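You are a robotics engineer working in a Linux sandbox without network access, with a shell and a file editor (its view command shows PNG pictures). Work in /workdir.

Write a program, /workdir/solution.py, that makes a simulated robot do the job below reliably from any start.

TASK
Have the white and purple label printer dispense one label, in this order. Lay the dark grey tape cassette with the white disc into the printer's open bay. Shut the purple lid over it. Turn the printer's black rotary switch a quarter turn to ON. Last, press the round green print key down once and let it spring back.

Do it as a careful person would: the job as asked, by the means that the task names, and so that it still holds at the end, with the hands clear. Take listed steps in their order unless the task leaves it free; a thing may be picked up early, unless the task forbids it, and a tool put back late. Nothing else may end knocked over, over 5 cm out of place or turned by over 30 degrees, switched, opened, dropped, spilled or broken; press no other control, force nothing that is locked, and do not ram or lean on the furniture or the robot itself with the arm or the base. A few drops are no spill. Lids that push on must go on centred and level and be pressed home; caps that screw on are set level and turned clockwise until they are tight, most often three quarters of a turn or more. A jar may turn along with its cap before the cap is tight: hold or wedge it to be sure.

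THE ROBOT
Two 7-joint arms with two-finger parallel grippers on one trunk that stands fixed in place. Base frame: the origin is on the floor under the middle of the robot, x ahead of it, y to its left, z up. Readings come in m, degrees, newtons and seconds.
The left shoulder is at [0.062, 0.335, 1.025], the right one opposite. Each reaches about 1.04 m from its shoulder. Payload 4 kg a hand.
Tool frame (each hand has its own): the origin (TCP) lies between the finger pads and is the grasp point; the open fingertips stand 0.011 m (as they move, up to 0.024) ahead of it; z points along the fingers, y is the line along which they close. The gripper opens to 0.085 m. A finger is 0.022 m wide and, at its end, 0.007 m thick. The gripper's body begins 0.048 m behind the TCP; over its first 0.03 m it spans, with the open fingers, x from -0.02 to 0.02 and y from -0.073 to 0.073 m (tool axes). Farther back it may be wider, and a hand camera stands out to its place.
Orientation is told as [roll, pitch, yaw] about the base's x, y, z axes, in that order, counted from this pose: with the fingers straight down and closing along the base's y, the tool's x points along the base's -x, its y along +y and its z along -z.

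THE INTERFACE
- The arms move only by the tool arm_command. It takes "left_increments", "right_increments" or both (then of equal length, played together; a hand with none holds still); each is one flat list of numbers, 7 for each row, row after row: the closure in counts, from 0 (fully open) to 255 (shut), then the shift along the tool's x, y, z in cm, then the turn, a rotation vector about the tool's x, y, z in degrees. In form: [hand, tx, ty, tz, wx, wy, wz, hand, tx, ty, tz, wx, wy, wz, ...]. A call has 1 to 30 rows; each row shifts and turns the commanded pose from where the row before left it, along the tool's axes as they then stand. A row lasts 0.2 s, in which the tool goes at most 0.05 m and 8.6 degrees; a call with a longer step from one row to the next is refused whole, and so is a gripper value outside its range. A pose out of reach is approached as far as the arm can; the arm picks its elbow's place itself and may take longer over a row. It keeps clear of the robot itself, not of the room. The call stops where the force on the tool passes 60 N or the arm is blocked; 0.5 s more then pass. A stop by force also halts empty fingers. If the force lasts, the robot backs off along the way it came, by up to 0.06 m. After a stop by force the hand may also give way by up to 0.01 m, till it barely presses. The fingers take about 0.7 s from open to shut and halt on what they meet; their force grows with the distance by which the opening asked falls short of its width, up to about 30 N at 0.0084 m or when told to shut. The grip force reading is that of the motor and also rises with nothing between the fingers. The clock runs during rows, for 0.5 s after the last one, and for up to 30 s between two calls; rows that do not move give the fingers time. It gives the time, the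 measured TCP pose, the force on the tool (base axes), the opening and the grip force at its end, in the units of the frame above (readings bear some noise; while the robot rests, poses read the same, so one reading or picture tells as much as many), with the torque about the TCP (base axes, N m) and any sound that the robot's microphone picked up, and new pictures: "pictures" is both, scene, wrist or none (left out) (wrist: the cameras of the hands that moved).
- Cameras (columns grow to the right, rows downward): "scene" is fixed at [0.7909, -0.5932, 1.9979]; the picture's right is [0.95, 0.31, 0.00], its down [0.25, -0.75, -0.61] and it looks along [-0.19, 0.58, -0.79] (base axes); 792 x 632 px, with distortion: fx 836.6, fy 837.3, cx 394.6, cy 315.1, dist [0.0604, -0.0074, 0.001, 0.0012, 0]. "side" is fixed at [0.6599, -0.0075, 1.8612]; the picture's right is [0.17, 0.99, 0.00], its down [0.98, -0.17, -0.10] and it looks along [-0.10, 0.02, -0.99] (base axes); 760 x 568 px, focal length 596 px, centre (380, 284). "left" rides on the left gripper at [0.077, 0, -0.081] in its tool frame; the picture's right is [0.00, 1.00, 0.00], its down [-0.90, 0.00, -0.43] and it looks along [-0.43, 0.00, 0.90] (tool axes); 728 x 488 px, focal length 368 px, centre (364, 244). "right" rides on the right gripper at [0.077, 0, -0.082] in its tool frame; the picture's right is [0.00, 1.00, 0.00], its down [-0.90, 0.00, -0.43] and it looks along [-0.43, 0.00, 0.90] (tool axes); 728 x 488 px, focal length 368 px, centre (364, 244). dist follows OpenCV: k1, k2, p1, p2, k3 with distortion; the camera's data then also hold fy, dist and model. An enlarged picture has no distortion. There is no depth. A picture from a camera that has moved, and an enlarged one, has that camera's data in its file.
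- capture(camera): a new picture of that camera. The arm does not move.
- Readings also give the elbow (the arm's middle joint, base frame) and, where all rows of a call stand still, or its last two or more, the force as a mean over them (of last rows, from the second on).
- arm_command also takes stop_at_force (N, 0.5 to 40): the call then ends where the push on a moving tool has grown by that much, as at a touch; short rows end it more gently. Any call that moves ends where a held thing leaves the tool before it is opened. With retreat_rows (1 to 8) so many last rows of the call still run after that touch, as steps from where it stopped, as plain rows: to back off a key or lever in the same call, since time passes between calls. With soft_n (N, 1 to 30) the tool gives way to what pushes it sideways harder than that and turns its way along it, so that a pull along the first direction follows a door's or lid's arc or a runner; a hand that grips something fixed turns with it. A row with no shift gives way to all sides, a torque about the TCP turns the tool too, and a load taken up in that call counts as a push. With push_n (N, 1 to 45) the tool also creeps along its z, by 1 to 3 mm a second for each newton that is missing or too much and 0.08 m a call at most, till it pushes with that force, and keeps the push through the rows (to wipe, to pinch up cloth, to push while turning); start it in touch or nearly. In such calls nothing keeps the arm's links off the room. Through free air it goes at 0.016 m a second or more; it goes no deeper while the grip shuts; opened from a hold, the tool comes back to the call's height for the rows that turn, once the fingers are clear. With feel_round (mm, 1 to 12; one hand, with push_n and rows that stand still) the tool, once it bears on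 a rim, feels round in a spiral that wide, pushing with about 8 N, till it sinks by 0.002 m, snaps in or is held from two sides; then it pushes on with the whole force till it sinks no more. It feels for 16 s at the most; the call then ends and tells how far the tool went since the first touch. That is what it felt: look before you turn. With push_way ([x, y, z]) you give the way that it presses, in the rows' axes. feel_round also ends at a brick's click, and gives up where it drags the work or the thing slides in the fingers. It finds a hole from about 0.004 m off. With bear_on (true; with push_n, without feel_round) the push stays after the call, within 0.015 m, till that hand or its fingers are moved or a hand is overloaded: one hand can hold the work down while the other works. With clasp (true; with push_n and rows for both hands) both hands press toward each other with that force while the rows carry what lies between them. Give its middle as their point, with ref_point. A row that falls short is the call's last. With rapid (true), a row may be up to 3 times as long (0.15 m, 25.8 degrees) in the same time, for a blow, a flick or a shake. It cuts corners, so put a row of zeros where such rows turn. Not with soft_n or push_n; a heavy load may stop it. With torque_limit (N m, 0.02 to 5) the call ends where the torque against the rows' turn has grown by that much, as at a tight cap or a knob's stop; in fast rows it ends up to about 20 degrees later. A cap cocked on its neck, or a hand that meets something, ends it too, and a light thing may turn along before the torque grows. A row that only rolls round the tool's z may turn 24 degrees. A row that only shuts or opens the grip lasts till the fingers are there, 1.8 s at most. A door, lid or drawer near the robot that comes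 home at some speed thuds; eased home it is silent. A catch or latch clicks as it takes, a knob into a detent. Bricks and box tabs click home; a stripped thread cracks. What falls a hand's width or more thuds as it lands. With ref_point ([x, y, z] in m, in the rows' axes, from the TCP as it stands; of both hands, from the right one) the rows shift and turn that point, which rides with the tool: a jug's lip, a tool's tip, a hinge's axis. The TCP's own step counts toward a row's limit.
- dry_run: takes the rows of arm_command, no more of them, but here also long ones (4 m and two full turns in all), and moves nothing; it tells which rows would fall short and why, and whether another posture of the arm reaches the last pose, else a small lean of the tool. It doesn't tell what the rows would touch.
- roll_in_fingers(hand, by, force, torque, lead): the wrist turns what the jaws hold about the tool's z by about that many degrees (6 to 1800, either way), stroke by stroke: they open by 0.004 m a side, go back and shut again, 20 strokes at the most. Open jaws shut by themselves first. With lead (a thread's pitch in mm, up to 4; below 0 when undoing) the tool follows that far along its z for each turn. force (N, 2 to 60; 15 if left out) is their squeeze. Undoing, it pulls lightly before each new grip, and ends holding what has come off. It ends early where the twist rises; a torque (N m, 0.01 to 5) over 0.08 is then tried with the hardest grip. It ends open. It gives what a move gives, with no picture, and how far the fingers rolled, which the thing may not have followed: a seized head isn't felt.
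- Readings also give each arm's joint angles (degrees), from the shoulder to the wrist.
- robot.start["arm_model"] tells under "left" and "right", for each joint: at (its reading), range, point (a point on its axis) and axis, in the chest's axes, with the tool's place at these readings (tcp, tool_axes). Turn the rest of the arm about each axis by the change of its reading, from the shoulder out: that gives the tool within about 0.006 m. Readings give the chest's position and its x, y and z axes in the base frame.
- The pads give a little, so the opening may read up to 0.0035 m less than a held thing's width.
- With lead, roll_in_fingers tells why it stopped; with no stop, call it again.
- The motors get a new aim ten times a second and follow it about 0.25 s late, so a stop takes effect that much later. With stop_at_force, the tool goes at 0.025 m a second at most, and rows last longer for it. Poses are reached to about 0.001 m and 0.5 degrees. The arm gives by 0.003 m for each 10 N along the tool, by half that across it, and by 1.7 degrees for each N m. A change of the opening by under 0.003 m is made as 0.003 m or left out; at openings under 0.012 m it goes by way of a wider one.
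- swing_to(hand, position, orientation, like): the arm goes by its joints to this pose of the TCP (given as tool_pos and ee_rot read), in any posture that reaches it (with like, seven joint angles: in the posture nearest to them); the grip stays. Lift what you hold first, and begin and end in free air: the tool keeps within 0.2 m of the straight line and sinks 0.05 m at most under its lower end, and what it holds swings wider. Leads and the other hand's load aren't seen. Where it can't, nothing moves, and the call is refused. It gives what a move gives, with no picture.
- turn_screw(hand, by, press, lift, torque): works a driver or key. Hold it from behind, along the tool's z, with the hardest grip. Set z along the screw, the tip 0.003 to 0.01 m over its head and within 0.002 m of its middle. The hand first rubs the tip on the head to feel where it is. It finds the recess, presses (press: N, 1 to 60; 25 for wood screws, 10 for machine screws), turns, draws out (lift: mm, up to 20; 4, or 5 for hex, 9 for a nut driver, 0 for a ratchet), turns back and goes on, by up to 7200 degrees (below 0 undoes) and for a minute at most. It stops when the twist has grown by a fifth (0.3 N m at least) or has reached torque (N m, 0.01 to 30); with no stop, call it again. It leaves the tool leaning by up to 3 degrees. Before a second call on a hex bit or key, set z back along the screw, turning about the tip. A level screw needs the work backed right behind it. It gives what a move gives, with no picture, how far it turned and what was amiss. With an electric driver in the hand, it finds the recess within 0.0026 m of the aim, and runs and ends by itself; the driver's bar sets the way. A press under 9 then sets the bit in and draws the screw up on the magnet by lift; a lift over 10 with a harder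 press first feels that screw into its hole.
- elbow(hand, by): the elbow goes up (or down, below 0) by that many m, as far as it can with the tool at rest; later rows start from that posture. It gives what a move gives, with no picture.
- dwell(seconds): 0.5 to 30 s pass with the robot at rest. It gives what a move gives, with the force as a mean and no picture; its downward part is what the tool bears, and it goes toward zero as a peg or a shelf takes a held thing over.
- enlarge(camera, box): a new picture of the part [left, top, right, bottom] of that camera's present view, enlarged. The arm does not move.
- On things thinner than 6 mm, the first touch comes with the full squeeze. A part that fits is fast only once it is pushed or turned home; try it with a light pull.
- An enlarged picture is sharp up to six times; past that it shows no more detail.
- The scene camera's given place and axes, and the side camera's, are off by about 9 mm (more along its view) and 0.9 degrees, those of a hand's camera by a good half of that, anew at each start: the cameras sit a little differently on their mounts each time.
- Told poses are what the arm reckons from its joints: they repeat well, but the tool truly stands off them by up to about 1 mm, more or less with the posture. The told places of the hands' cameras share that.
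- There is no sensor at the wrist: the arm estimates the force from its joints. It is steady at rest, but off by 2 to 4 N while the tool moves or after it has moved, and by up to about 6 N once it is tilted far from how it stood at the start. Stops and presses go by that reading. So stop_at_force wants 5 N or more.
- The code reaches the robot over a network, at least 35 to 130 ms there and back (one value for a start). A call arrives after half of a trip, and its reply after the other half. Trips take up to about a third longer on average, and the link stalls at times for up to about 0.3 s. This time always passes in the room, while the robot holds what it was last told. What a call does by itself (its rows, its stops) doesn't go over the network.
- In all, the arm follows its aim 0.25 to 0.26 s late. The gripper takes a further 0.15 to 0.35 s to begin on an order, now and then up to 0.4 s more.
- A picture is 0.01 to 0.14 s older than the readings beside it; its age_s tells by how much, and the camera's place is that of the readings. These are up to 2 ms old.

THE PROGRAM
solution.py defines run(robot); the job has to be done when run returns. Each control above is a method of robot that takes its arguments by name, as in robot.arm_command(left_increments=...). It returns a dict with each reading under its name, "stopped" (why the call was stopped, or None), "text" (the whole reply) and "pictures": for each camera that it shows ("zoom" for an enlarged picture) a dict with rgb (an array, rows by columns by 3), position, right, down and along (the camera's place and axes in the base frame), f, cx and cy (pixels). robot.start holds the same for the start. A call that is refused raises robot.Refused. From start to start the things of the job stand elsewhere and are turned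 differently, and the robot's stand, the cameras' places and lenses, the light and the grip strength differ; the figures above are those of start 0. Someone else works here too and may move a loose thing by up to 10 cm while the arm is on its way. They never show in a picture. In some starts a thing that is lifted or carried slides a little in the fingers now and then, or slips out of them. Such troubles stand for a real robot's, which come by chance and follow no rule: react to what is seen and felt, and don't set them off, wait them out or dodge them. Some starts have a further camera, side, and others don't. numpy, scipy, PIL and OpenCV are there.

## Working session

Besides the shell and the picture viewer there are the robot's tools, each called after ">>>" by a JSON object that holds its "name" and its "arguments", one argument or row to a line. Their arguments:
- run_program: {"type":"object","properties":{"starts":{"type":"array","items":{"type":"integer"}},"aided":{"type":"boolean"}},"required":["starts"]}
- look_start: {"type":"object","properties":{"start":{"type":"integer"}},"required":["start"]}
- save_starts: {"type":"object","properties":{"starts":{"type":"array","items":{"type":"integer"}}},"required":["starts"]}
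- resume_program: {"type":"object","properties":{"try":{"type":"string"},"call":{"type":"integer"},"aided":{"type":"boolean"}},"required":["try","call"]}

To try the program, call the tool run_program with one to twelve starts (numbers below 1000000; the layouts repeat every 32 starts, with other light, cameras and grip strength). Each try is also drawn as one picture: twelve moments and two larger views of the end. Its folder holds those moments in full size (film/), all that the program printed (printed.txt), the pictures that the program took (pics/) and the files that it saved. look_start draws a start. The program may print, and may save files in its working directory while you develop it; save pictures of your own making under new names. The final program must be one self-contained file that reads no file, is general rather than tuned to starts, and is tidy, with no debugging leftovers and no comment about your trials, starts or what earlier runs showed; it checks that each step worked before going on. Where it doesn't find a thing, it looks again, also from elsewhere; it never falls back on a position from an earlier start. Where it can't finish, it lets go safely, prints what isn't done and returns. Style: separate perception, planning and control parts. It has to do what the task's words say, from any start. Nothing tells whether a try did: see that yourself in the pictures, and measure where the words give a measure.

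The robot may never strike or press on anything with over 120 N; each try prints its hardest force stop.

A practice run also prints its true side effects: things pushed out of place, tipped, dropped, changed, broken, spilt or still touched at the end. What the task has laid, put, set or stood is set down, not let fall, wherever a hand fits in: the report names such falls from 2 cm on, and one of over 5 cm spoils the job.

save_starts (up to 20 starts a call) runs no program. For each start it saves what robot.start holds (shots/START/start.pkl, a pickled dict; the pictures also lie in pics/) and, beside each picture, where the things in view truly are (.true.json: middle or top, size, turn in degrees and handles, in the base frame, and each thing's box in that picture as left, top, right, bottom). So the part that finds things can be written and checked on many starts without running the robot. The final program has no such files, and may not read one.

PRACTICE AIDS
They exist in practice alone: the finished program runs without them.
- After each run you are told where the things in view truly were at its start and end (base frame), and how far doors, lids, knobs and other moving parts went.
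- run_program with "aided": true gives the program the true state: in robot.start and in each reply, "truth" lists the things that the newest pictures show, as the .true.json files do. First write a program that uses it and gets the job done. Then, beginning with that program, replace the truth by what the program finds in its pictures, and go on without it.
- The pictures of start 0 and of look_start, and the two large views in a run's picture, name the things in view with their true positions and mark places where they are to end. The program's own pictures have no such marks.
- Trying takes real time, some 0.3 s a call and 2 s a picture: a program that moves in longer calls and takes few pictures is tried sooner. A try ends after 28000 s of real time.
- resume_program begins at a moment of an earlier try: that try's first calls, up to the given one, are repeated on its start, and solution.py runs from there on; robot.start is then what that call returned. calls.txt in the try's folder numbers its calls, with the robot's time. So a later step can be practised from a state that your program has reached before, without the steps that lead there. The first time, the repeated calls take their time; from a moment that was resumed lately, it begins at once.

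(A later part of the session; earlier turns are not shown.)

>>> {"name": "run_program", "arguments": {
  "starts": [20,21,22,23,24,25,26,27,28,29,30,31],
  "aided": false
}}

```text
start 20: the program ran to its end; ended at 211 s after 159 calls; force stops 0; side effects: none; picture: runs/024_start20/film.png
truly, at the start (base frame, m): tape cassette middle [0.604, 0.01, 0.888], turned -175.0 degrees; label printer cassette bay top [0.83, 0.06, 0.92], turned -90.0 degrees; label printer lid middle [0.887, 0.06, 0.984], turned to 110.0 degrees (shut 0.0, open 110.0); label printer switch middle [0.83, -0.025, 0.953], turned to 0.0 degrees (shut 0.0, open 90.0); label printer print key middle [0.755, -0.03, 0.921], slid to -0.0 (shut 0.0, open 0.005); ceiling light switch middle [0.48, 0.467, 1.2], turned to 7.0 degrees (shut -7.0, open 7.0); spliced lead middle [0.57, -0.2, 0.885], turned 5.0 degrees; painted finger plate middle [0.57, -0.12, 0.884], turned 0.0 degrees; hot-air stand nozzle middle [0.702, -0.38, 1.153], slid to 0.0 (shut 0.0, open 0.1)
truly, at the end (base frame, m): tape cassette middle [0.835, 0.062, 0.928], turned 178.0 degrees; label printer cassette bay top [0.835, 0.062, 0.92], turned -92.0 degrees; label printer lid middle [0.831, 0.062, 0.943], turned to -0.0 degrees (shut 0.0, open 110.0); label printer switch middle [0.831, -0.023, 0.953], turned to 90.0 degrees (shut 0.0, open 90.0); label printer print key middle [0.756, -0.024, 0.921], slid to -0.0 (shut 0.0, open 0.005); label printer middle [0.804, 0.046, 0.91], turned -92.0 degrees; hot-air stand nozzle middle [0.702, -0.38, 1.153], slid to 0.0 (shut 0.0, open 0.1); painted finger plate middle [0.57, -0.12, 0.884], turned 0.0 degrees; crimps drawer middle [1.026, 0.068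, 1.257], slid to 0.0 (shut 0.0, open 0.1); relays drawer middle [1.026, -0.028, 1.257], slid to -0.0 (shut 0.0, open 0.1); spliced lead middle [0.57, -0.2, 0.885], turned 5.0 degrees; sleeves drawer middle [1.026, 0.164, 1.257], slid to -0.0 (shut 0.0, open 0.1); leds drawer middle [1.026, 0.068, 1.313], slid to -0.0 (shut 0.0, open 0.1); parts packet middle [1.05, 0.089, 1.252], turned -90.0 degrees; parts packet middle [1.05, -0.007, 1.252], turned -90.0 degrees; fuses two a drawer middle [1.026, -0.028, 1.313], slid to -0.0 (shut 0.0, open 0.1)
truly, parts that move: label printer lid turns from 0 (shut) to 110 (open) degrees: 110 at the start, -0 to 110 on the way, -0 at the end; label printer switch turns from 0 (shut) to 90 (open) degrees: 0 at the start, 0 to 90 on the way, 90 at the end; label printer print key slides from 0 (shut) to 5 (open) mm: -0 at the start, -0 to 5 on the way, -0 at the end; ceiling light switch turns from -7 (shut) to 7 (open) degrees: 7 at the start, 7 to 7 on the way, 7 at the end; hot-air stand nozzle slides from 0 (shut) to 100 (open) mm: 0 at the start, 0 to 0 on the way, 0 at the end; crimps drawer slides from 0 (shut) to 100 (open) mm: 0 at the start, 0 to 0 on the way, 0 at the end; relays drawer slides from 0 (shut) to 100 (open) mm: -0 at the start, -0 to -0 on the way, -0 at the end; sleeves drawer slides from 0 (shut) to 100 (open) mm: -0 at the start, -0 to -0 on the way, -0 at the end
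Setback: the cassette isn't where it was.
The label is out.

start 21: the program ran to its end; ended at 197 s after 149 calls; force stops 0; side effects: none; picture: runs/024_start21/film.png
truly, at the start (base frame, m): tape cassette middle [0.657, -0.055, 0.888], turned -115.0 degrees; label printer cassette bay top [0.83, 0.06, 0.92], turned -90.0 degrees; label printer lid middle [0.887, 0.06, 0.984], turned to 110.0 degrees (shut 0.0, open 110.0); label printer switch middle [0.83, -0.025, 0.953], turned to 0.0 degrees (shut 0.0, open 90.0); label printer print key middle [0.755, -0.03, 0.921], slid to -0.0 (shut 0.0, open 0.005); ceiling light switch middle [0.48, 0.467, 1.2], turned to 7.0 degrees (shut -7.0, open 7.0); painted finger plate middle [0.57, -0.12, 0.884], turned 0.0 degrees; spliced lead middle [0.57, -0.2, 0.885], turned 5.0 degrees; hot-air stand nozzle middle [0.702, -0.38, 1.153], slid to 0.0 (shut 0.0, open 0.1)
truly, at the end (base frame, m): label printer cassette bay top [0.833, 0.059, 0.92], turned -92.0 degrees; label printer lid middle [0.829, 0.059, 0.943], turned to -0.0 degrees (shut 0.0, open 110.0); label printer switch middle [0.83, -0.026, 0.953], turned to 90.0 degrees (shut 0.0, open 90.0); label printer print key middle [0.755, -0.029, 0.921], slid to -0.0 (shut 0.0, open 0.005); label printer middle [0.803, 0.042, 0.91], turned -92.0 degrees; hot-air stand nozzle middle [0.702, -0.38, 1.153], slid to 0.0 (shut 0.0, open 0.1); painted finger plate middle [0.57, -0.12, 0.884], turned 0.0 degrees; spliced lead middle [0.57, -0.2, 0.885], turned 5.0 degrees; crimps drawer middle [1.026, 0.068, 1.257], slid to 0.0 (shut 0.0, open 0.1); relays drawer middle [1.026, -0.028, 1.257], slid to -0.0 (shut 0.0, open 0.1);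 leds drawer middle [1.026, 0.068, 1.313], slid to -0.0 (shut 0.0, open 0.1); twelve volt bulb middle [0.6, -0.55, 0.906], turned -90.0 degrees; electric bench wire drawer middle [0.688, -0.04, 0.738], slid to 0.0 (shut 0.0, open 0.351); switches drawer middle [1.026, -0.124, 1.257], slid to 0.0 (shut 0.0, open 0.1); fuses five a drawer middle [1.026, -0.124, 1.313], slid to 0.0 (shut 0.0, open 0.1); label printer cord middle [1.019, -0.053, 0.907]
truly, parts that move: label printer lid turns from 0 (shut) to 110 (open) degrees: 110 at the start, -0 to 110 on the way, -0 at the end; label printer switch turns from 0 (shut) to 90 (open) degrees: 0 at the start, 0 to 90 on the way, 90 at the end; label printer print key slides from 0 (shut) to 5 (open) mm: -0 at the start, -0 to 5 on the way, -0 at the end; ceiling light switch turns from -7 (shut) to 7 (open) degrees: 7 at the start, 7 to 7 on the way, 7 at the end; hot-air stand nozzle slides from 0 (shut) to 100 (open) mm: 0 at the start, 0 to 0 on the way, 0 at the end; crimps drawer slides from 0 (shut) to 100 (open) mm: 0 at the start, 0 to 0 on the way, 0 at the end; relays drawer slides from 0 (shut) to 100 (open) mm: -0 at the start, -0 to -0 on the way, -0 at the end; leds drawer slides from 0 (shut) to 100 (open) mm: -0 at the start, -0 to -0 on the way, -0 at the end
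The label is out.

start 22: the program ran to its end; ended at 198 s after 149 calls; force stops 0; side effects: none; picture: runs/024_start22/film.png
truly, at the start (base frame, m): tape cassette middle [0.632, 0.064, 0.888], turned -16.0 degrees; label printer cassette bay top [0.83, 0.01, 0.92], turned -90.0 degrees; label printer lid middle [0.887, 0.01, 0.984], turned to 110.0 degrees (shut 0.0, open 110.0); label printer switch middle [0.83, -0.075, 0.953], turned to 0.0 degrees (shut 0.0, open 90.0); label printer print key middle [0.755, -0.08, 0.921], slid to -0.0 (shut 0.0, open 0.005); ceiling light switch middle [0.48, 0.417, 1.2], turned to 7.0 degrees (shut -7.0, open 7.0); painted finger plate middle [0.57, -0.17, 0.884], turned 0.0 degrees; spliced lead middle [0.57, -0.25, 0.885], turned 5.0 degrees
truly, at the end (base frame, m): tape cassette middle [0.833, 0.008, 0.928], turned -2.0 degrees; label printer cassette bay top [0.833, 0.008, 0.92], turned -92.0 degrees; label printer lid middle [0.829, 0.008, 0.943], turned to -0.0 degrees (shut 0.0, open 110.0); label printer switch middle [0.831, -0.077, 0.953], turned to 90.0 degrees (shut 0.0, open 90.0); label printer print key middle [0.755, -0.08, 0.921], slid to -0.0 (shut 0.0, open 0.005); label printer middle [0.802, -0.008, 0.91], turned -92.0 degrees; hot-air stand nozzle middle [0.702, -0.43, 1.153], slid to 0.0 (shut 0.0, open 0.1); painted finger plate middle [0.57, -0.17, 0.884], turned 0.0 degrees; spliced lead middle [0.57, -0.25, 0.885], turned 5.0 degrees; relays drawer middle [1.026, -0.078, 1.257], slid to -0.0 (shut 0.0, open 0.1); switches drawer middle [1.026, -0.174, 1.257], slid to 0.0 (shut 0.0, open 0.1); electric bench wire drawer middle [0.688, -0.09, 0.738],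 slid to 0.0 (shut 0.0, open 0.351); fuses five a drawer middle [1.026, -0.174, 1.313], slid to 0.0 (shut 0.0, open 0.1); twelve volt bulb middle [0.6, -0.6, 0.906], turned -90.0 degrees; label printer cord middle [1.019, -0.103, 0.907]; ceiling light switch middle [0.48, 0.417, 1.2], turned to 7.0 degrees (shut -7.0, open 7.0)
truly, parts that move: label printer lid turns from 0 (shut) to 110 (open) degrees: 110 at the start, -0 to 110 on the way, -0 at the end; label printer switch turns from 0 (shut) to 90 (open) degrees: 0 at the start, 0 to 90 on the way, 90 at the end; label printer print key slides from 0 (shut) to 5 (open) mm: -0 at the start, -0 to 5 on the way, -0 at the end; ceiling light switch turns from -7 (shut) to 7 (open) degrees: 7 at the start, 7 to 7 on the way, 7 at the end; hot-air stand nozzle slides from 0 (shut) to 100 (open) mm: 0 at the start, 0 to 0 on the way, 0 at the end; relays drawer slides from 0 (shut) to 100 (open) mm: -0 at the start, -0 to -0 on the way, -0 at the end; switches drawer slides from 0 (shut) to 100 (open) mm: 0 at the start, 0 to 0 on the way, 0 at the end; fuses five a drawer slides from 0 (shut) to 100 (open) mm: 0 at the start, 0 to 0 on the way, 0 at the end
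The label is out.

start 23: the program ran to its end; ended at 242 s after 180 calls; force stops 0; side effects: none; picture: runs/024_start23/film.png
truly, at the start (base frame, m): tape cassette middle [0.594, 0.103, 0.888], turned -56.0 degrees; label printer cassette bay top [0.88, 0.06, 0.92], turned -90.0 degrees; label printer lid middle [0.937, 0.06, 0.984], turned to 110.0 degrees (shut 0.0, open 110.0); label printer switch middle [0.88, -0.025, 0.953], turned to 0.0 degrees (shut 0.0, open 90.0); label printer print key middle [0.805, -0.03, 0.921], slid to -0.0 (shut 0.0, open 0.005); ceiling light switch middle [0.53, 0.467, 1.2], turned to 7.0 degrees (shut -7.0, open 7.0); painted finger plate middle [0.62, -0.12, 0.884], turned 0.0 degrees; spliced lead middle [0.62, -0.2, 0.885], turned 5.0 degrees
truly, at the end (base frame, m): label printer cassette bay top [0.883, 0.06, 0.92], turned -92.0 degrees; label printer lid middle [0.879, 0.06, 0.943], turned to -0.0 degrees (shut 0.0, open 110.0); label printer switch middle [0.88, -0.025, 0.953], turned to 90.0 degrees (shut 0.0, open 90.0); label printer print key middle [0.805, -0.027, 0.921], slid to -0.0 (shut 0.0, open 0.005); label printer middle [0.852, 0.043, 0.91], turned -92.0 degrees; painted finger plate middle [0.62, -0.12, 0.884], turned 0.0 degrees; hot-air stand nozzle middle [0.752, -0.38, 1.153], slid to 0.0 (shut 0.0, open 0.1); spliced lead middle [0.62, -0.2, 0.885], turned 5.0 degrees; electric bench wire drawer middle [0.738, -0.04, 0.738], slid to 0.0 (shut 0.0, open 0.351); twelve volt bulb middle [0.65, -0.55, 0.906], turned -90.0 degrees; label printer cord middle [1.068, -0.052, 0.907]
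truly, parts that move: label printer lid turns from 0 (shut) to 110 (open) degrees: 110 at the start, -0 to 110 on the way, -0 at the end; label printer switch turns from 0 (shut) to 90 (open) degrees: 0 at the start, 0 to 90 on the way, 90 at the end; label printer print key slides from 0 (shut) to 5 (open) mm: -0 at the start, -0 to 5 on the way, -0 at the end; ceiling light switch turns from -7 (shut) to 7 (open) degrees: 7 at the start, 7 to 7 on the way, 7 at the end; hot-air stand nozzle slides from 0 (shut) to 100 (open) mm: 0 at the start, 0 to 0 on the way, 0 at the end; electric bench wire drawer slides from 0 (shut) to 351 (open) mm: 0 at the start, 0 to 0 on the way, 0 at the end; electric bench tape drawer slides from 0 (shut) to 351 (open) mm: 0 at the start, 0 to 0 on the way, 0 at the end; hot-air stand dial turns from 0 (shut) to 120 (open) degrees: 0 at the start, 0 to 0 on the way, 0 at the end
Setback: the hand was stopped on its way (stopped in row 9 (left hand): the held thing left the tool; the commanded pose is now the measured one).
Setback: the hand was stopped on its way (stopped in row 6 (left hand): the held thing left the tool; the commanded pose is now the measured one).
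The label is out.

start 24: the program ran to its end; ended at 195 s after 143 calls; force stops 0; side effects: none; picture: runs/024_start24/film.png
truly, at the start (base frame, m): tape cassette middle [0.574, -0.02, 0.888], turned 94.0 degrees; label printer cassette bay top [0.83, 0.01, 0.92], turned -90.0 degrees; label printer lid middle [0.887, 0.01, 0.984], turned to 110.0 degrees (shut 0.0, open 110.0); label printer switch middle [0.83, -0.075, 0.953], turned to 0.0 degrees (shut 0.0, open 90.0); label printer print key middle [0.755, -0.08, 0.921], slid to -0.0 (shut 0.0, open 0.005); ceiling light switch middle [0.48, 0.417, 1.2], turned to 7.0 degrees (shut -7.0, open 7.0); painted finger plate middle [0.57, -0.17, 0.884], turned 0.0 degrees; spliced lead middle [0.57, -0.25, 0.885], turned 5.0 degrees
truly, at the end (base frame, m): label printer cassette bay top [0.833, 0.009, 0.92], turned -92.0 degrees; label printer lid middle [0.829, 0.009, 0.943], turned to -0.0 degrees (shut 0.0, open 110.0); label printer switch middle [0.83, -0.076, 0.953], turned to 90.0 degrees (shut 0.0, open 90.0); label printer print key middle [0.755, -0.077, 0.921], slid to -0.0 (shut 0.0, open 0.005); label printer middle [0.803, -0.007, 0.91], turned -92.0 degrees; hot-air stand nozzle middle [0.702, -0.43, 1.153], slid to 0.0 (shut 0.0, open 0.1); painted finger plate middle [0.57, -0.17, 0.884], turned 0.0 degrees; spliced lead middle [0.57, -0.25, 0.885], turned 5.0 degrees; switches drawer middle [1.026, -0.174, 1.257], slid to 0.0 (shut 0.0, open 0.1); electric bench wire drawer middle [0.688, -0.09, 0.738], slid to 0.0 (shut 0.0, open 0.351); fuses five a drawer middle [1.026, -0.174, 1.313], slid to 0.0 (shut 0.0, open 0.1); label printer cord middle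 [1.019, -0.103, 0.907]; ceiling light switch middle [0.48, 0.417, 1.2], turned to 7.0 degrees (shut -7.0, open 7.0)
truly, parts that move: label printer lid turns from 0 (shut) to 110 (open) degrees: 110 at the start, -0 to 110 on the way, -0 at the end; label printer switch turns from 0 (shut) to 90 (open) degrees: 0 at the start, 0 to 90 on the way, 90 at the end; label printer print key slides from 0 (shut) to 5 (open) mm: -0 at the start, -0 to 5 on the way, -0 at the end; ceiling light switch turns from -7 (shut) to 7 (open) degrees: 7 at the start, 7 to 7 on the way, 7 at the end; hot-air stand nozzle slides from 0 (shut) to 100 (open) mm: 0 at the start, 0 to 0 on the way, 0 at the end; switches drawer slides from 0 (shut) to 100 (open) mm: 0 at the start, 0 to 0 on the way, 0 at the end; fuses five a drawer slides from 0 (shut) to 100 (open) mm: 0 at the start, 0 to 0 on the way, 0 at the end; electric bench wire drawer slides from 0 (shut) to 351 (open) mm: 0 at the start, 0 to 0 on the way, 0 at the end
The label is out.

start 25: the program ran to its end; ended at 257 s after 185 calls; force stops 0; side effects: none; picture: runs/024_start25/film.png
truly, at the start (base frame, m): tape cassette middle [0.632, 0.124, 0.888], turned 148.0 degrees; label printer cassette bay top [0.83, 0.06, 0.92], turned -90.0 degrees; label printer lid middle [0.887, 0.06, 0.984], turned to 110.0 degrees (shut 0.0, open 110.0); label printer switch middle [0.83, -0.025, 0.953], turned to 0.0 degrees (shut 0.0, open 90.0); label printer print key middle [0.755, -0.03, 0.921], slid to -0.0 (shut 0.0, open 0.005); ceiling light switch middle [0.48, 0.467, 1.2], turned to 7.0 degrees (shut -7.0, open 7.0); painted finger plate middle [0.57, -0.12, 0.884], turned 0.0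 degrees; spliced lead middle [0.57, -0.2, 0.885], turned 5.0 degrees; hot-air stand nozzle middle [0.702, -0.38, 1.153], slid to 0.0 (shut 0.0, open 0.1)
truly, at the end (base frame, m): tape cassette middle [0.832, 0.059, 0.928], turned 178.0 degrees; label printer cassette bay top [0.832, 0.059, 0.92], turned -92.0 degrees; label printer lid middle [0.828, 0.06, 0.943], turned to -0.0 degrees (shut 0.0, open 110.0); label printer switch middle [0.829, -0.026, 0.953], turned to 90.0 degrees (shut 0.0, open 90.0); label printer print key middle [0.754, -0.028, 0.921], slid to -0.0 (shut 0.0, open 0.005); label printer middle [0.802, 0.043, 0.91], turned -92.0 degrees; hot-air stand nozzle middle [0.702, -0.38, 1.153], slid to 0.0 (shut 0.0, open 0.1); painted finger plate middle [0.57, -0.12, 0.884], turned 0.0 degrees; spliced lead middle [0.57, -0.2, 0.885], turned 5.0 degrees; crimps drawer middle [1.026, 0.068, 1.257], slid to 0.0 (shut 0.0, open 0.1); relays drawer middle [1.026, -0.028, 1.257], slid to -0.0 (shut 0.0, open 0.1); twelve volt bulb middle [0.6, -0.55, 0.906], turned -90.0 degrees; electric bench wire drawer middle [0.688, -0.04, 0.738], slid to 0.0 (shut 0.0, open 0.351); switches drawer middle [1.026, -0.124, 1.257], slid to 0.0 (shut 0.0, open 0.1); fuses five a drawer middle [1.026, -0.124, 1.313], slid to 0.0 (shut 0.0, open 0.1); label printer cord middle [1.018, -0.052, 0.907]
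truly, parts that move: label printer lid turns from 0 (shut) to 110 (open) degrees: 110 at the start, -0 to 110 on the way, -0 at the end; label printer switch turns from 0 (shut) to 90 (open) degrees: 0 at the start, 0 to 90 on the way, 90 at the end; label printer print key slides from 0 (shut) to 5 (open) mm: -0 at the start, -0 to 5 on the way, -0 at the end; ceiling light switch turns from -7 (shut) to 7 (open) degrees: 7 at the start, 7 to 7 on the way, 7 at the end; hot-air stand nozzle slides from 0 (shut) to 100 (open) mm: 0 at the start, 0 to 0 on the way, 0 at the end; crimps drawer slides from 0 (shut) to 100 (open) mm: 0 at the start, 0 to 0 on the way, 0 at the end; relays drawer slides from 0 (shut) to 100 (open) mm: -0 at the start, -0 to -0 on the way, -0 at the end; switches drawer slides from 0 (shut) to 100 (open) mm: 0 at the start, 0 to 0 on the way, 0 at the end
Setback: the hand was stopped on its way (stopped in row 5 (left hand): the held thing left the tool; the commanded pose is now the measured one).
Setback: the hand was stopped on its way (stopped in row 1 (left hand): the held thing left the tool; the commanded pose is now the measured one).
The label is out.

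start 26: the program ran to its end; ended at 219 s after 159 calls; force stops 0; side effects: none; picture: runs/024_start26/film.png
truly, at the start (base frame, m): tape cassette middle [0.571, 0.054, 0.888], turned 40.0 degrees; label printer cassette bay top [0.83, 0.06, 0.92], turned -90.0 degrees; label printer lid middle [0.887, 0.06, 0.984], turned to 110.0 degrees (shut 0.0, open 110.0); label printer switch middle [0.83, -0.025, 0.953], turned to 0.0 degrees (shut 0.0, open 90.0); label printer print key middle [0.755, -0.03, 0.921], slid to -0.0 (shut 0.0, open 0.005); ceiling light switch middle [0.48, 0.467, 1.2], turned to 7.0 degrees (shut -7.0, open 7.0); painted finger plate middle [0.57, -0.12, 0.884], turned 0.0 degrees; spliced lead middle [0.57, -0.2, 0.885], turned 5.0 degrees; hot-air stand nozzle middle [0.702, -0.38, 1.153], slid to 0.0 (shut 0.0, open 0.1)
truly, at the end (base frame, m): tape cassette middle [0.832, 0.061, 0.928], turned 89.0 degrees; label printer cassette bay top [0.833, 0.061, 0.92], turned -91.0 degrees; label printer lid middle [0.829, 0.061, 0.943], turned to -0.0 degrees (shut 0.0, open 110.0); label printer switch middle [0.831, -0.024, 0.953], turned to 90.0 degrees (shut 0.0, open 90.0); label printer print key middle [0.756, -0.028, 0.921], slid to -0.0 (shut 0.0, open 0.005); label printer middle [0.802, 0.044, 0.91], turned -91.0 degrees; hot-air stand nozzle middle [0.702, -0.38, 1.153], slid to 0.0 (shut 0.0, open 0.1); painted finger plate middle [0.57, -0.12, 0.884], turned 0.0 degrees; spliced lead middle [0.57, -0.2, 0.885], turned 5.0 degrees; crimps drawer middle [1.026, 0.068, 1.257], slid to 0.0 (shut 0.0, open 0.1); relays drawer middle [1.026, -0.028, 1.257], slid to -0.0 (shut 0.0, open 0.1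); sleeves drawer middle [1.026, 0.164, 1.257], slid to -0.0 (shut 0.0, open 0.1); leds drawer middle [1.026, 0.068, 1.313], slid to -0.0 (shut 0.0, open 0.1); parts packet middle [1.05, 0.05, 1.252], turned -90.0 degrees; parts packet middle [1.05, 0.089, 1.252], turned -90.0 degrees; twelve volt bulb middle [0.6, -0.55, 0.906], turned -90.0 degrees
truly, parts that move: label printer lid turns from 0 (shut) to 110 (open) degrees: 110 at the start, -0 to 110 on the way, -0 at the end; label printer switch turns from 0 (shut) to 90 (open) degrees: 0 at the start, 0 to 90 on the way, 90 at the end; label printer print key slides from 0 (shut) to 5 (open) mm: -0 at the start, -0 to 5 on the way, -0 at the end; ceiling light switch turns from -7 (shut) to 7 (open) degrees: 7 at the start, 7 to 7 on the way, 7 at the end; hot-air stand nozzle slides from 0 (shut) to 100 (open) mm: 0 at the start, 0 to 0 on the way, 0 at the end; crimps drawer slides from 0 (shut) to 100 (open) mm: 0 at the start, 0 to 0 on the way, 0 at the end; relays drawer slides from 0 (shut) to 100 (open) mm: -0 at the start, -0 to -0 on the way, -0 at the end; sleeves drawer slides from 0 (shut) to 100 (open) mm: -0 at the start, -0 to -0 on the way, -0 at the end
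Setback: the cassette isn't where it was.
The label is out.

start 27: the program ran to its end; ended at 196 s after 152 calls; force stops 0; side effects: none; picture: runs/024_start27/film.png
truly, at the start (base frame, m): tape cassette middle [0.568, 0.008, 0.888], turned 107.0 degrees; label printer cassette bay top [0.83, 0.11, 0.92], turned -90.0 degrees; label printer lid middle [0.887, 0.11, 0.984], turned to 110.0 degrees (shut 0.0, open 110.0); label printer switch middle [0.83, 0.025, 0.953], turned to 0.0 degrees (shut 0.0, open 90.0); label printer print key middle [0.755, 0.02, 0.921], slid to -0.0 (shut 0.0, open 0.005); ceiling light switch middle [0.48, 0.517, 1.2], turned to 7.0 degrees (shut -7.0, open 7.0); painted finger plate middle [0.57, -0.07, 0.884], turned 0.0 degrees; spliced lead middle [0.57, -0.15, 0.885], turned 5.0 degrees; hot-air stand nozzle middle [0.702, -0.33, 1.153], slid to 0.0 (shut 0.0, open 0.1)
truly, at the end (base frame, m): tape cassette middle [0.831, 0.11, 0.928], turned 88.0 degrees; label printer cassette bay top [0.831, 0.11, 0.92], turned -91.0 degrees; label printer lid middle [0.827, 0.11, 0.943], turned to -0.0 degrees (shut 0.0, open 110.0); label printer switch middle [0.829, 0.025, 0.953], turned to 90.0 degrees (shut 0.0, open 90.0); label printer print key middle [0.754, 0.021, 0.921], slid to -0.0 (shut 0.0, open 0.005); hot-air stand nozzle middle [0.702, -0.33, 1.153], slid to 0.0 (shut 0.0, open 0.1); label printer middle [0.801, 0.093, 0.91], turned -91.0 degrees; painted finger plate middle [0.57, -0.07, 0.884], turned 0.0 degrees; twelve volt bulb middle [0.6, -0.5, 0.906], turned -90.0 degrees; parts packet middle [0.999, 0.139, 1.308], turned -89.0 degrees; parts packet middle [0.999, 0.043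, 1.308], turned -91.0 degrees; spliced lead middle [0.57, -0.15, 0.885], turned 5.0 degrees; crimps drawer middle [1.026, 0.118, 1.257], slid to 0.0 (shut 0.0, open 0.1); relays drawer middle [1.026, 0.022, 1.257], slid to -0.0 (shut 0.0, open 0.1); sleeves drawer middle [1.026, 0.214, 1.257], slid to -0.0 (shut 0.0, open 0.1); six volt bulb middle [0.6, -0.55, 0.903], turned -90.0 degrees
truly, parts that move: label printer lid turns from 0 (shut) to 110 (open) degrees: 110 at the start, -0 to 110 on the way, -0 at the end; label printer switch turns from 0 (shut) to 90 (open) degrees: 0 at the start, 0 to 90 on the way, 90 at the end; label printer print key slides from 0 (shut) to 5 (open) mm: -0 at the start, -0 to 5 on the way, -0 at the end; ceiling light switch turns from -7 (shut) to 7 (open) degrees: 7 at the start, 7 to 7 on the way, 7 at the end; hot-air stand nozzle slides from 0 (shut) to 100 (open) mm: 0 at the start, 0 to 0 on the way, 0 at the end; hot-air stand dial turns from 0 (shut) to 120 (open) degrees: 0 at the start, 0 to 0 on the way, 0 at the end; crimps drawer slides from 0 (shut) to 100 (open) mm: 0 at the start, 0 to 0 on the way, 0 at the end; relays drawer slides from 0 (shut) to 100 (open) mm: -0 at the start, -0 to -0 on the way, -0 at the end
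The label is out.

start 28: the program ran to its end; ended at 223 s after 165 calls; force stops 0; side effects: none; picture: runs/024_start28/film.png
truly, at the start (base frame, m): tape cassette middle [0.541, 0.154, 0.888], turned -159.0 degrees; label printer cassette bay top [0.83, 0.06, 0.92], turned -90.0 degrees; label printer lid middle [0.887, 0.06, 0.984], turned to 110.0 degrees (shut 0.0, open 110.0); label printer switch middle [0.83, -0.025, 0.953], turned to 0.0 degrees (shut 0.0, open 90.0); label printer print key middle [0.755, -0.03, 0.921], slid to -0.0 (shut 0.0, open 0.005); ceiling light switch middle [0.48, 0.467, 1.2], turned to 7.0 degrees (shut -7.0, open 7.0); painted finger plate middle [0.57, -0.12, 0.884], turned 0.0 degrees; spliced lead middle [0.57, -0.2, 0.885], turned 5.0 degrees; hot-air stand nozzle middle [0.702, -0.38, 1.153], slid to 0.0 (shut 0.0, open 0.1)
truly, at the end (base frame, m): tape cassette middle [0.834, 0.061, 0.928], turned 177.0 degrees; label printer cassette bay top [0.834, 0.061, 0.92], turned -93.0 degrees; label printer lid middle [0.83, 0.062, 0.943], turned to -0.0 degrees (shut 0.0, open 110.0); label printer switch middle [0.83, -0.023, 0.953], turned to 90.0 degrees (shut 0.0, open 90.0); label printer print key middle [0.755, -0.025, 0.921], slid to -0.0 (shut 0.0, open 0.005); label printer middle [0.803, 0.045, 0.91], turned -93.0 degrees; hot-air stand nozzle middle [0.702, -0.38, 1.153], slid to 0.0 (shut 0.0, open 0.1); painted finger plate middle [0.57, -0.12, 0.884], turned 0.0 degrees; spliced lead middle [0.57, -0.2, 0.885], turned 5.0 degrees; sleeves drawer middle [1.026, 0.164, 1.257], slid to -0.0 (shut 0.0, open 0.1); diodes drawer middle [1.026, 0.164, 1.313], slid to 0.0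 (shut 0.0, open 0.1); twelve volt bulb middle [0.6, -0.55, 0.906], turned -90.0 degrees; electric bench wire drawer middle [0.688, -0.04, 0.738], slid to 0.0 (shut 0.0, open 0.351); label printer cord middle [1.019, -0.052, 0.907]; ceiling light switch middle [0.48, 0.467, 1.2], turned to 7.0 degrees (shut -7.0, open 7.0); six volt bulb middle [0.6, -0.6, 0.903], turned -90.0 degrees
truly, parts that move: label printer lid turns from 0 (shut) to 110 (open) degrees: 110 at the start, -0 to 110 on the way, -0 at the end; label printer switch turns from 0 (shut) to 90 (open) degrees: 0 at the start, 0 to 90 on the way, 90 at the end; label printer print key slides from 0 (shut) to 5 (open) mm: -0 at the start, -0 to 5 on the way, -0 at the end; ceiling light switch turns from -7 (shut) to 7 (open) degrees: 7 at the start, 7 to 7 on the way, 7 at the end; hot-air stand nozzle slides from 0 (shut) to 100 (open) mm: 0 at the start, 0 to 0 on the way, 0 at the end; sleeves drawer slides from 0 (shut) to 100 (open) mm: -0 at the start, -0 to -0 on the way, -0 at the end; diodes drawer slides from 0 (shut) to 100 (open) mm: 0 at the start, 0 to 0 on the way, 0 at the end; electric bench wire drawer slides from 0 (shut) to 351 (open) mm: 0 at the start, 0 to 0 on the way, 0 at the end
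Setback: the cassette isn't where it was.
The label is out.

start 29: the program ran to its end; ended at 204 s after 147 calls; force stops 0; side effects: none; picture: runs/024_start29/film.png
truly, at the start (base frame, m): tape cassette middle [0.599, 0.163, 0.888], turned -28.0 degrees; label printer cassette bay top [0.83, 0.06, 0.92], turned -90.0 degrees; label printer lid middle [0.887, 0.06, 0.984], turned to 110.0 degrees (shut 0.0, open 110.0); label printer switch middle [0.83, -0.025, 0.953], turned to 0.0 degrees (shut 0.0, open 90.0); label printer print key middle [0.755, -0.03, 0.921], slid to -0.0 (shut 0.0, open 0.005); ceiling light switch middle [0.48, 0.467, 1.2], turned to 7.0 degrees (shut -7.0, open 7.0); painted finger plate middle [0.57, -0.12, 0.884], turned 0.0 degrees; spliced lead middle [0.57, -0.2, 0.885], turned 5.0 degrees; hot-air stand nozzle middle [0.702, -0.38, 1.153], slid to 0.0 (shut 0.0, open 0.1)
truly, at the end (base frame, m): tape cassette middle [0.833, 0.059, 0.928], turned -3.0 degrees; label printer cassette bay top [0.833, 0.059, 0.92], turned -93.0 degrees; label printer lid middle [0.829, 0.06, 0.943], turned to -0.0 degrees (shut 0.0, open 110.0); label printer switch middle [0.829, -0.026, 0.953], turned to 90.0 degrees (shut 0.0, open 90.0); label printer print key middle [0.754, -0.027, 0.921], slid to -0.0 (shut 0.0, open 0.005); label printer middle [0.802, 0.043, 0.91], turned -93.0 degrees; hot-air stand nozzle middle [0.702, -0.38, 1.153], slid to 0.0 (shut 0.0, open 0.1); painted finger plate middle [0.57, -0.12, 0.884], turned 0.0 degrees; spliced lead middle [0.57, -0.2, 0.885], turned 5.0 degrees; crimps drawer middle [1.026, 0.068, 1.257], slid to 0.0 (shut 0.0, open 0.1); relays drawer middle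 [1.026, -0.028, 1.257], slid to -0.0 (shut 0.0, open 0.1); sleeves drawer middle [1.026, 0.164, 1.257], slid to -0.0 (shut 0.0, open 0.1); leds drawer middle [1.026, 0.068, 1.313], slid to -0.0 (shut 0.0, open 0.1); twelve volt bulb middle [0.6, -0.55, 0.906], turned -90.0 degrees; fuses two a drawer middle [1.026, -0.028, 1.313], slid to -0.0 (shut 0.0, open 0.1); diodes drawer middle [1.026, 0.164, 1.313], slid to 0.0 (shut 0.0, open 0.1)
truly, parts that move: label printer lid turns from 0 (shut) to 110 (open) degrees: 110 at the start, -0 to 110 on the way, -0 at the end; label printer switch turns from 0 (shut) to 90 (open) degrees: 0 at the start, 0 to 90 on the way, 90 at the end; label printer print key slides from 0 (shut) to 5 (open) mm: -0 at the start, -0 to 5 on the way, -0 at the end; ceiling light switch turns from -7 (shut) to 7 (open) degrees: 7 at the start, 7 to 7 on the way, 7 at the end; hot-air stand nozzle slides from 0 (shut) to 100 (open) mm: 0 at the start, 0 to 0 on the way, 0 at the end; crimps drawer slides from 0 (shut) to 100 (open) mm: 0 at the start, 0 to 0 on the way, 0 at the end; relays drawer slides from 0 (shut) to 100 (open) mm: -0 at the start, -0 to -0 on the way, -0 at the end; sleeves drawer slides from 0 (shut) to 100 (open) mm: -0 at the start, -0 to -0 on the way, -0 at the end
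The label is out.

start 30: the program ran to its end; ended at 201 s after 153 calls; force stops 0; side effects: none; picture: runs/024_start30/film.png
truly, at the start (base frame, m): tape cassette middle [0.763, -0.154, 0.888], turned 130.0 degrees; label printer cassette bay top [0.83, 0.06, 0.92], turned -90.0 degrees; label printer lid middle [0.887, 0.06, 0.984], turned to 110.0 degrees (shut 0.0, open 110.0); label printer switch middle [0.83, -0.025, 0.953], turned to 0.0 degrees (shut 0.0, open 90.0); label printer print key middle [0.755, -0.03, 0.921], slid to -0.0 (shut 0.0, open 0.005); ceiling light switch middle [0.48, 0.467, 1.2], turned to 7.0 degrees (shut -7.0, open 7.0); twelve volt bulb middle [0.6, -0.55, 0.906], turned -90.0 degrees; six volt bulb middle [0.6, -0.6, 0.903], turned -90.0 degrees; hot-air stand nozzle middle [0.702, -0.38, 1.153], slid to 0.0 (shut 0.0, open 0.1); painted finger plate middle [0.57, -0.12, 0.884], turned 0.0 degrees
truly, at the end (base frame, m): tape cassette middle [0.832, 0.061, 0.928], turned 179.0 degrees; label printer cassette bay top [0.832, 0.061, 0.92], turned -91.0 degrees; label printer lid middle [0.828, 0.061, 0.943], turned to -0.0 degrees (shut 0.0, open 110.0); label printer switch middle [0.83, -0.024, 0.953], turned to 90.0 degrees (shut 0.0, open 90.0); label printer print key middle [0.755, -0.027, 0.921], slid to -0.0 (shut 0.0, open 0.005); label printer middle [0.801, 0.044, 0.91], turned -91.0 degrees; painted finger plate middle [0.57, -0.12, 0.884], turned 0.0 degrees; crimps drawer middle [1.026, 0.068, 1.257], slid to 0.0 (shut 0.0, open 0.1); spliced lead middle [0.57, -0.2, 0.885], turned 5.0 degrees; relays drawer middle [1.026, -0.028, 1.257], slid to -0.0 (shut 0.0, open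 0.1); sleeves drawer middle [1.026, 0.164, 1.257], slid to -0.0 (shut 0.0, open 0.1); leds drawer middle [1.026, 0.068, 1.313], slid to -0.0 (shut 0.0, open 0.1); parts packet middle [1.05, 0.05, 1.252], turned -90.0 degrees; twelve volt bulb middle [0.6, -0.55, 0.906], turned -90.0 degrees; six volt bulb middle [0.6, -0.6, 0.903], turned -90.0 degrees; fuses two a drawer middle [1.026, -0.028, 1.313], slid to -0.0 (shut 0.0, open 0.1)
truly, parts that move: label printer lid turns from 0 (shut) to 110 (open) degrees: 110 at the start, -0 to 110 on the way, -0 at the end; label printer switch turns from 0 (shut) to 90 (open) degrees: 0 at the start, 0 to 90 on the way, 90 at the end; label printer print key slides from 0 (shut) to 5 (open) mm: -0 at the start, -0 to 5 on the way, -0 at the end; ceiling light switch turns from -7 (shut) to 7 (open) degrees: 7 at the start, 7 to 7 on the way, 7 at the end; hot-air stand nozzle slides from 0 (shut) to 100 (open) mm: 0 at the start, 0 to 0 on the way, 0 at the end; crimps drawer slides from 0 (shut) to 100 (open) mm: 0 at the start, 0 to 0 on the way, 0 at the end; relays drawer slides from 0 (shut) to 100 (open) mm: -0 at the start, -0 to -0 on the way, -0 at the end; sleeves drawer slides from 0 (shut) to 100 (open) mm: -0 at the start, -0 to -0 on the way, -0 at the end
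The label is out.

start 31: the program ran to its end; ended at 211 s after 162 calls; force stops 0; side effects: none; picture: runs/024_start31/film.png
truly, at the start (base frame, m): tape cassette middle [0.724, -0.08, 0.888], turned -176.0 degrees; label printer cassette bay top [0.83, 0.11, 0.92], turned -90.0 degrees; label printer lid middle [0.887, 0.11, 0.984], turned to 110.0 degrees (shut 0.0, open 110.0); label printer switch middle [0.83, 0.025, 0.953], turned to 0.0 degrees (shut 0.0, open 90.0); label printer print key middle [0.755, 0.02, 0.921], slid to -0.0 (shut 0.0, open 0.005); ceiling light switch middle [0.48, 0.517, 1.2], turned to 7.0 degrees (shut -7.0, open 7.0); spliced lead middle [0.57, -0.15, 0.885], turned 5.0 degrees; hot-air stand nozzle middle [0.702, -0.33, 1.153], slid to 0.0 (shut 0.0, open 0.1); painted finger plate middle [0.57, -0.07, 0.884], turned 0.0 degrees
truly, at the end (base frame, m): tape cassette middle [0.834, 0.111, 0.928], turned 177.0 degrees; label printer cassette bay top [0.834, 0.111, 0.92], turned -92.0 degrees; label printer lid middle [0.83, 0.111, 0.943], turned to -0.0 degrees (shut 0.0, open 110.0); label printer switch middle [0.83, 0.026, 0.953], turned to 90.0 degrees (shut 0.0, open 90.0); label printer print key middle [0.755, 0.024, 0.921], slid to -0.0 (shut 0.0, open 0.005); label printer middle [0.803, 0.095, 0.91], turned -92.0 degrees; hot-air stand nozzle middle [0.702, -0.33, 1.153], slid to 0.0 (shut 0.0, open 0.1); painted finger plate middle [0.57, -0.07, 0.884], turned 0.0 degrees; spliced lead middle [0.57, -0.15, 0.885], turned 5.0 degrees; twelve volt bulb middle [0.6, -0.5, 0.906], turned -90.0 degrees; switches drawer middle [1.026, -0.074, 1.257], slid to 0.0 (shut 0.0, open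 0.1); electric bench wire drawer middle [0.688, 0.01, 0.738], slid to 0.0 (shut 0.0, open 0.351); six volt bulb middle [0.6, -0.55, 0.903], turned -90.0 degrees; label printer cord middle [1.019, -0.002, 0.907]
truly, parts that move: label printer lid turns from 0 (shut) to 110 (open) degrees: 110 at the start, -0 to 110 on the way, -0 at the end; label printer switch turns from 0 (shut) to 90 (open) degrees: 0 at the start, 0 to 90 on the way, 90 at the end; label printer print key slides from 0 (shut) to 5 (open) mm: -0 at the start, -0 to 5 on the way, -0 at the end; ceiling light switch turns from -7 (shut) to 7 (open) degrees: 7 at the start, 7 to 7 on the way, 7 at the end; hot-air stand nozzle slides from 0 (shut) to 100 (open) mm: 0 at the start, 0 to 0 on the way, 0 at the end; switches drawer slides from 0 (shut) to 100 (open) mm: 0 at the start, 0 to 0 on the way, 0 at the end; electric bench wire drawer slides from 0 (shut) to 351 (open) mm: 0 at the start, 0 to 0 on the way, 0 at the end; electric bench tape drawer slides from 0 (shut) to 351 (open) mm: 0 at the start, 0 to 0 on the way, 0 at the end
Setback: the cassette isn't where it was.
The label is out.
```

```bash
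cd /workdir && ls runs/024_start23 runs/024_start23/film; ls runs/024_start23/pics | tail -4; python3 - <<'E'
import cv2,glob,numpy as np
T=[]
for s in range(20,32):
    p=sorted(glob.glob(f'runs/024_start{s}/pics/*left.png'))[-1]
    im=cv2.imread(p)[50:350,170:570];im=cv2.resize(im,(480,360),interpolation=cv2.INTER_CUBIC);cv2.putText(im,str(s),(8,28),0,1,(0,255,255),2);T.append(im)
cv2.imwrite('v/ends.png',np.vstack([np.hstack(T[i:i+4]) for i in (0,4,8)]))
E
```

```text
runs/024_start23:
calls.txt
film
film.png
pics
printed.txt
solution.py

runs/024_start23/film:
00_0s.png
01_14s.png
02_31s.png
03_50s.png
04_70s.png
05_88s.png
06_106s.png
07_127s.png
08_150s.png
09_178s.png
10_211s.png
11_242s.png
208_left.json
208_left.png
210_left.json
210_left.png
```

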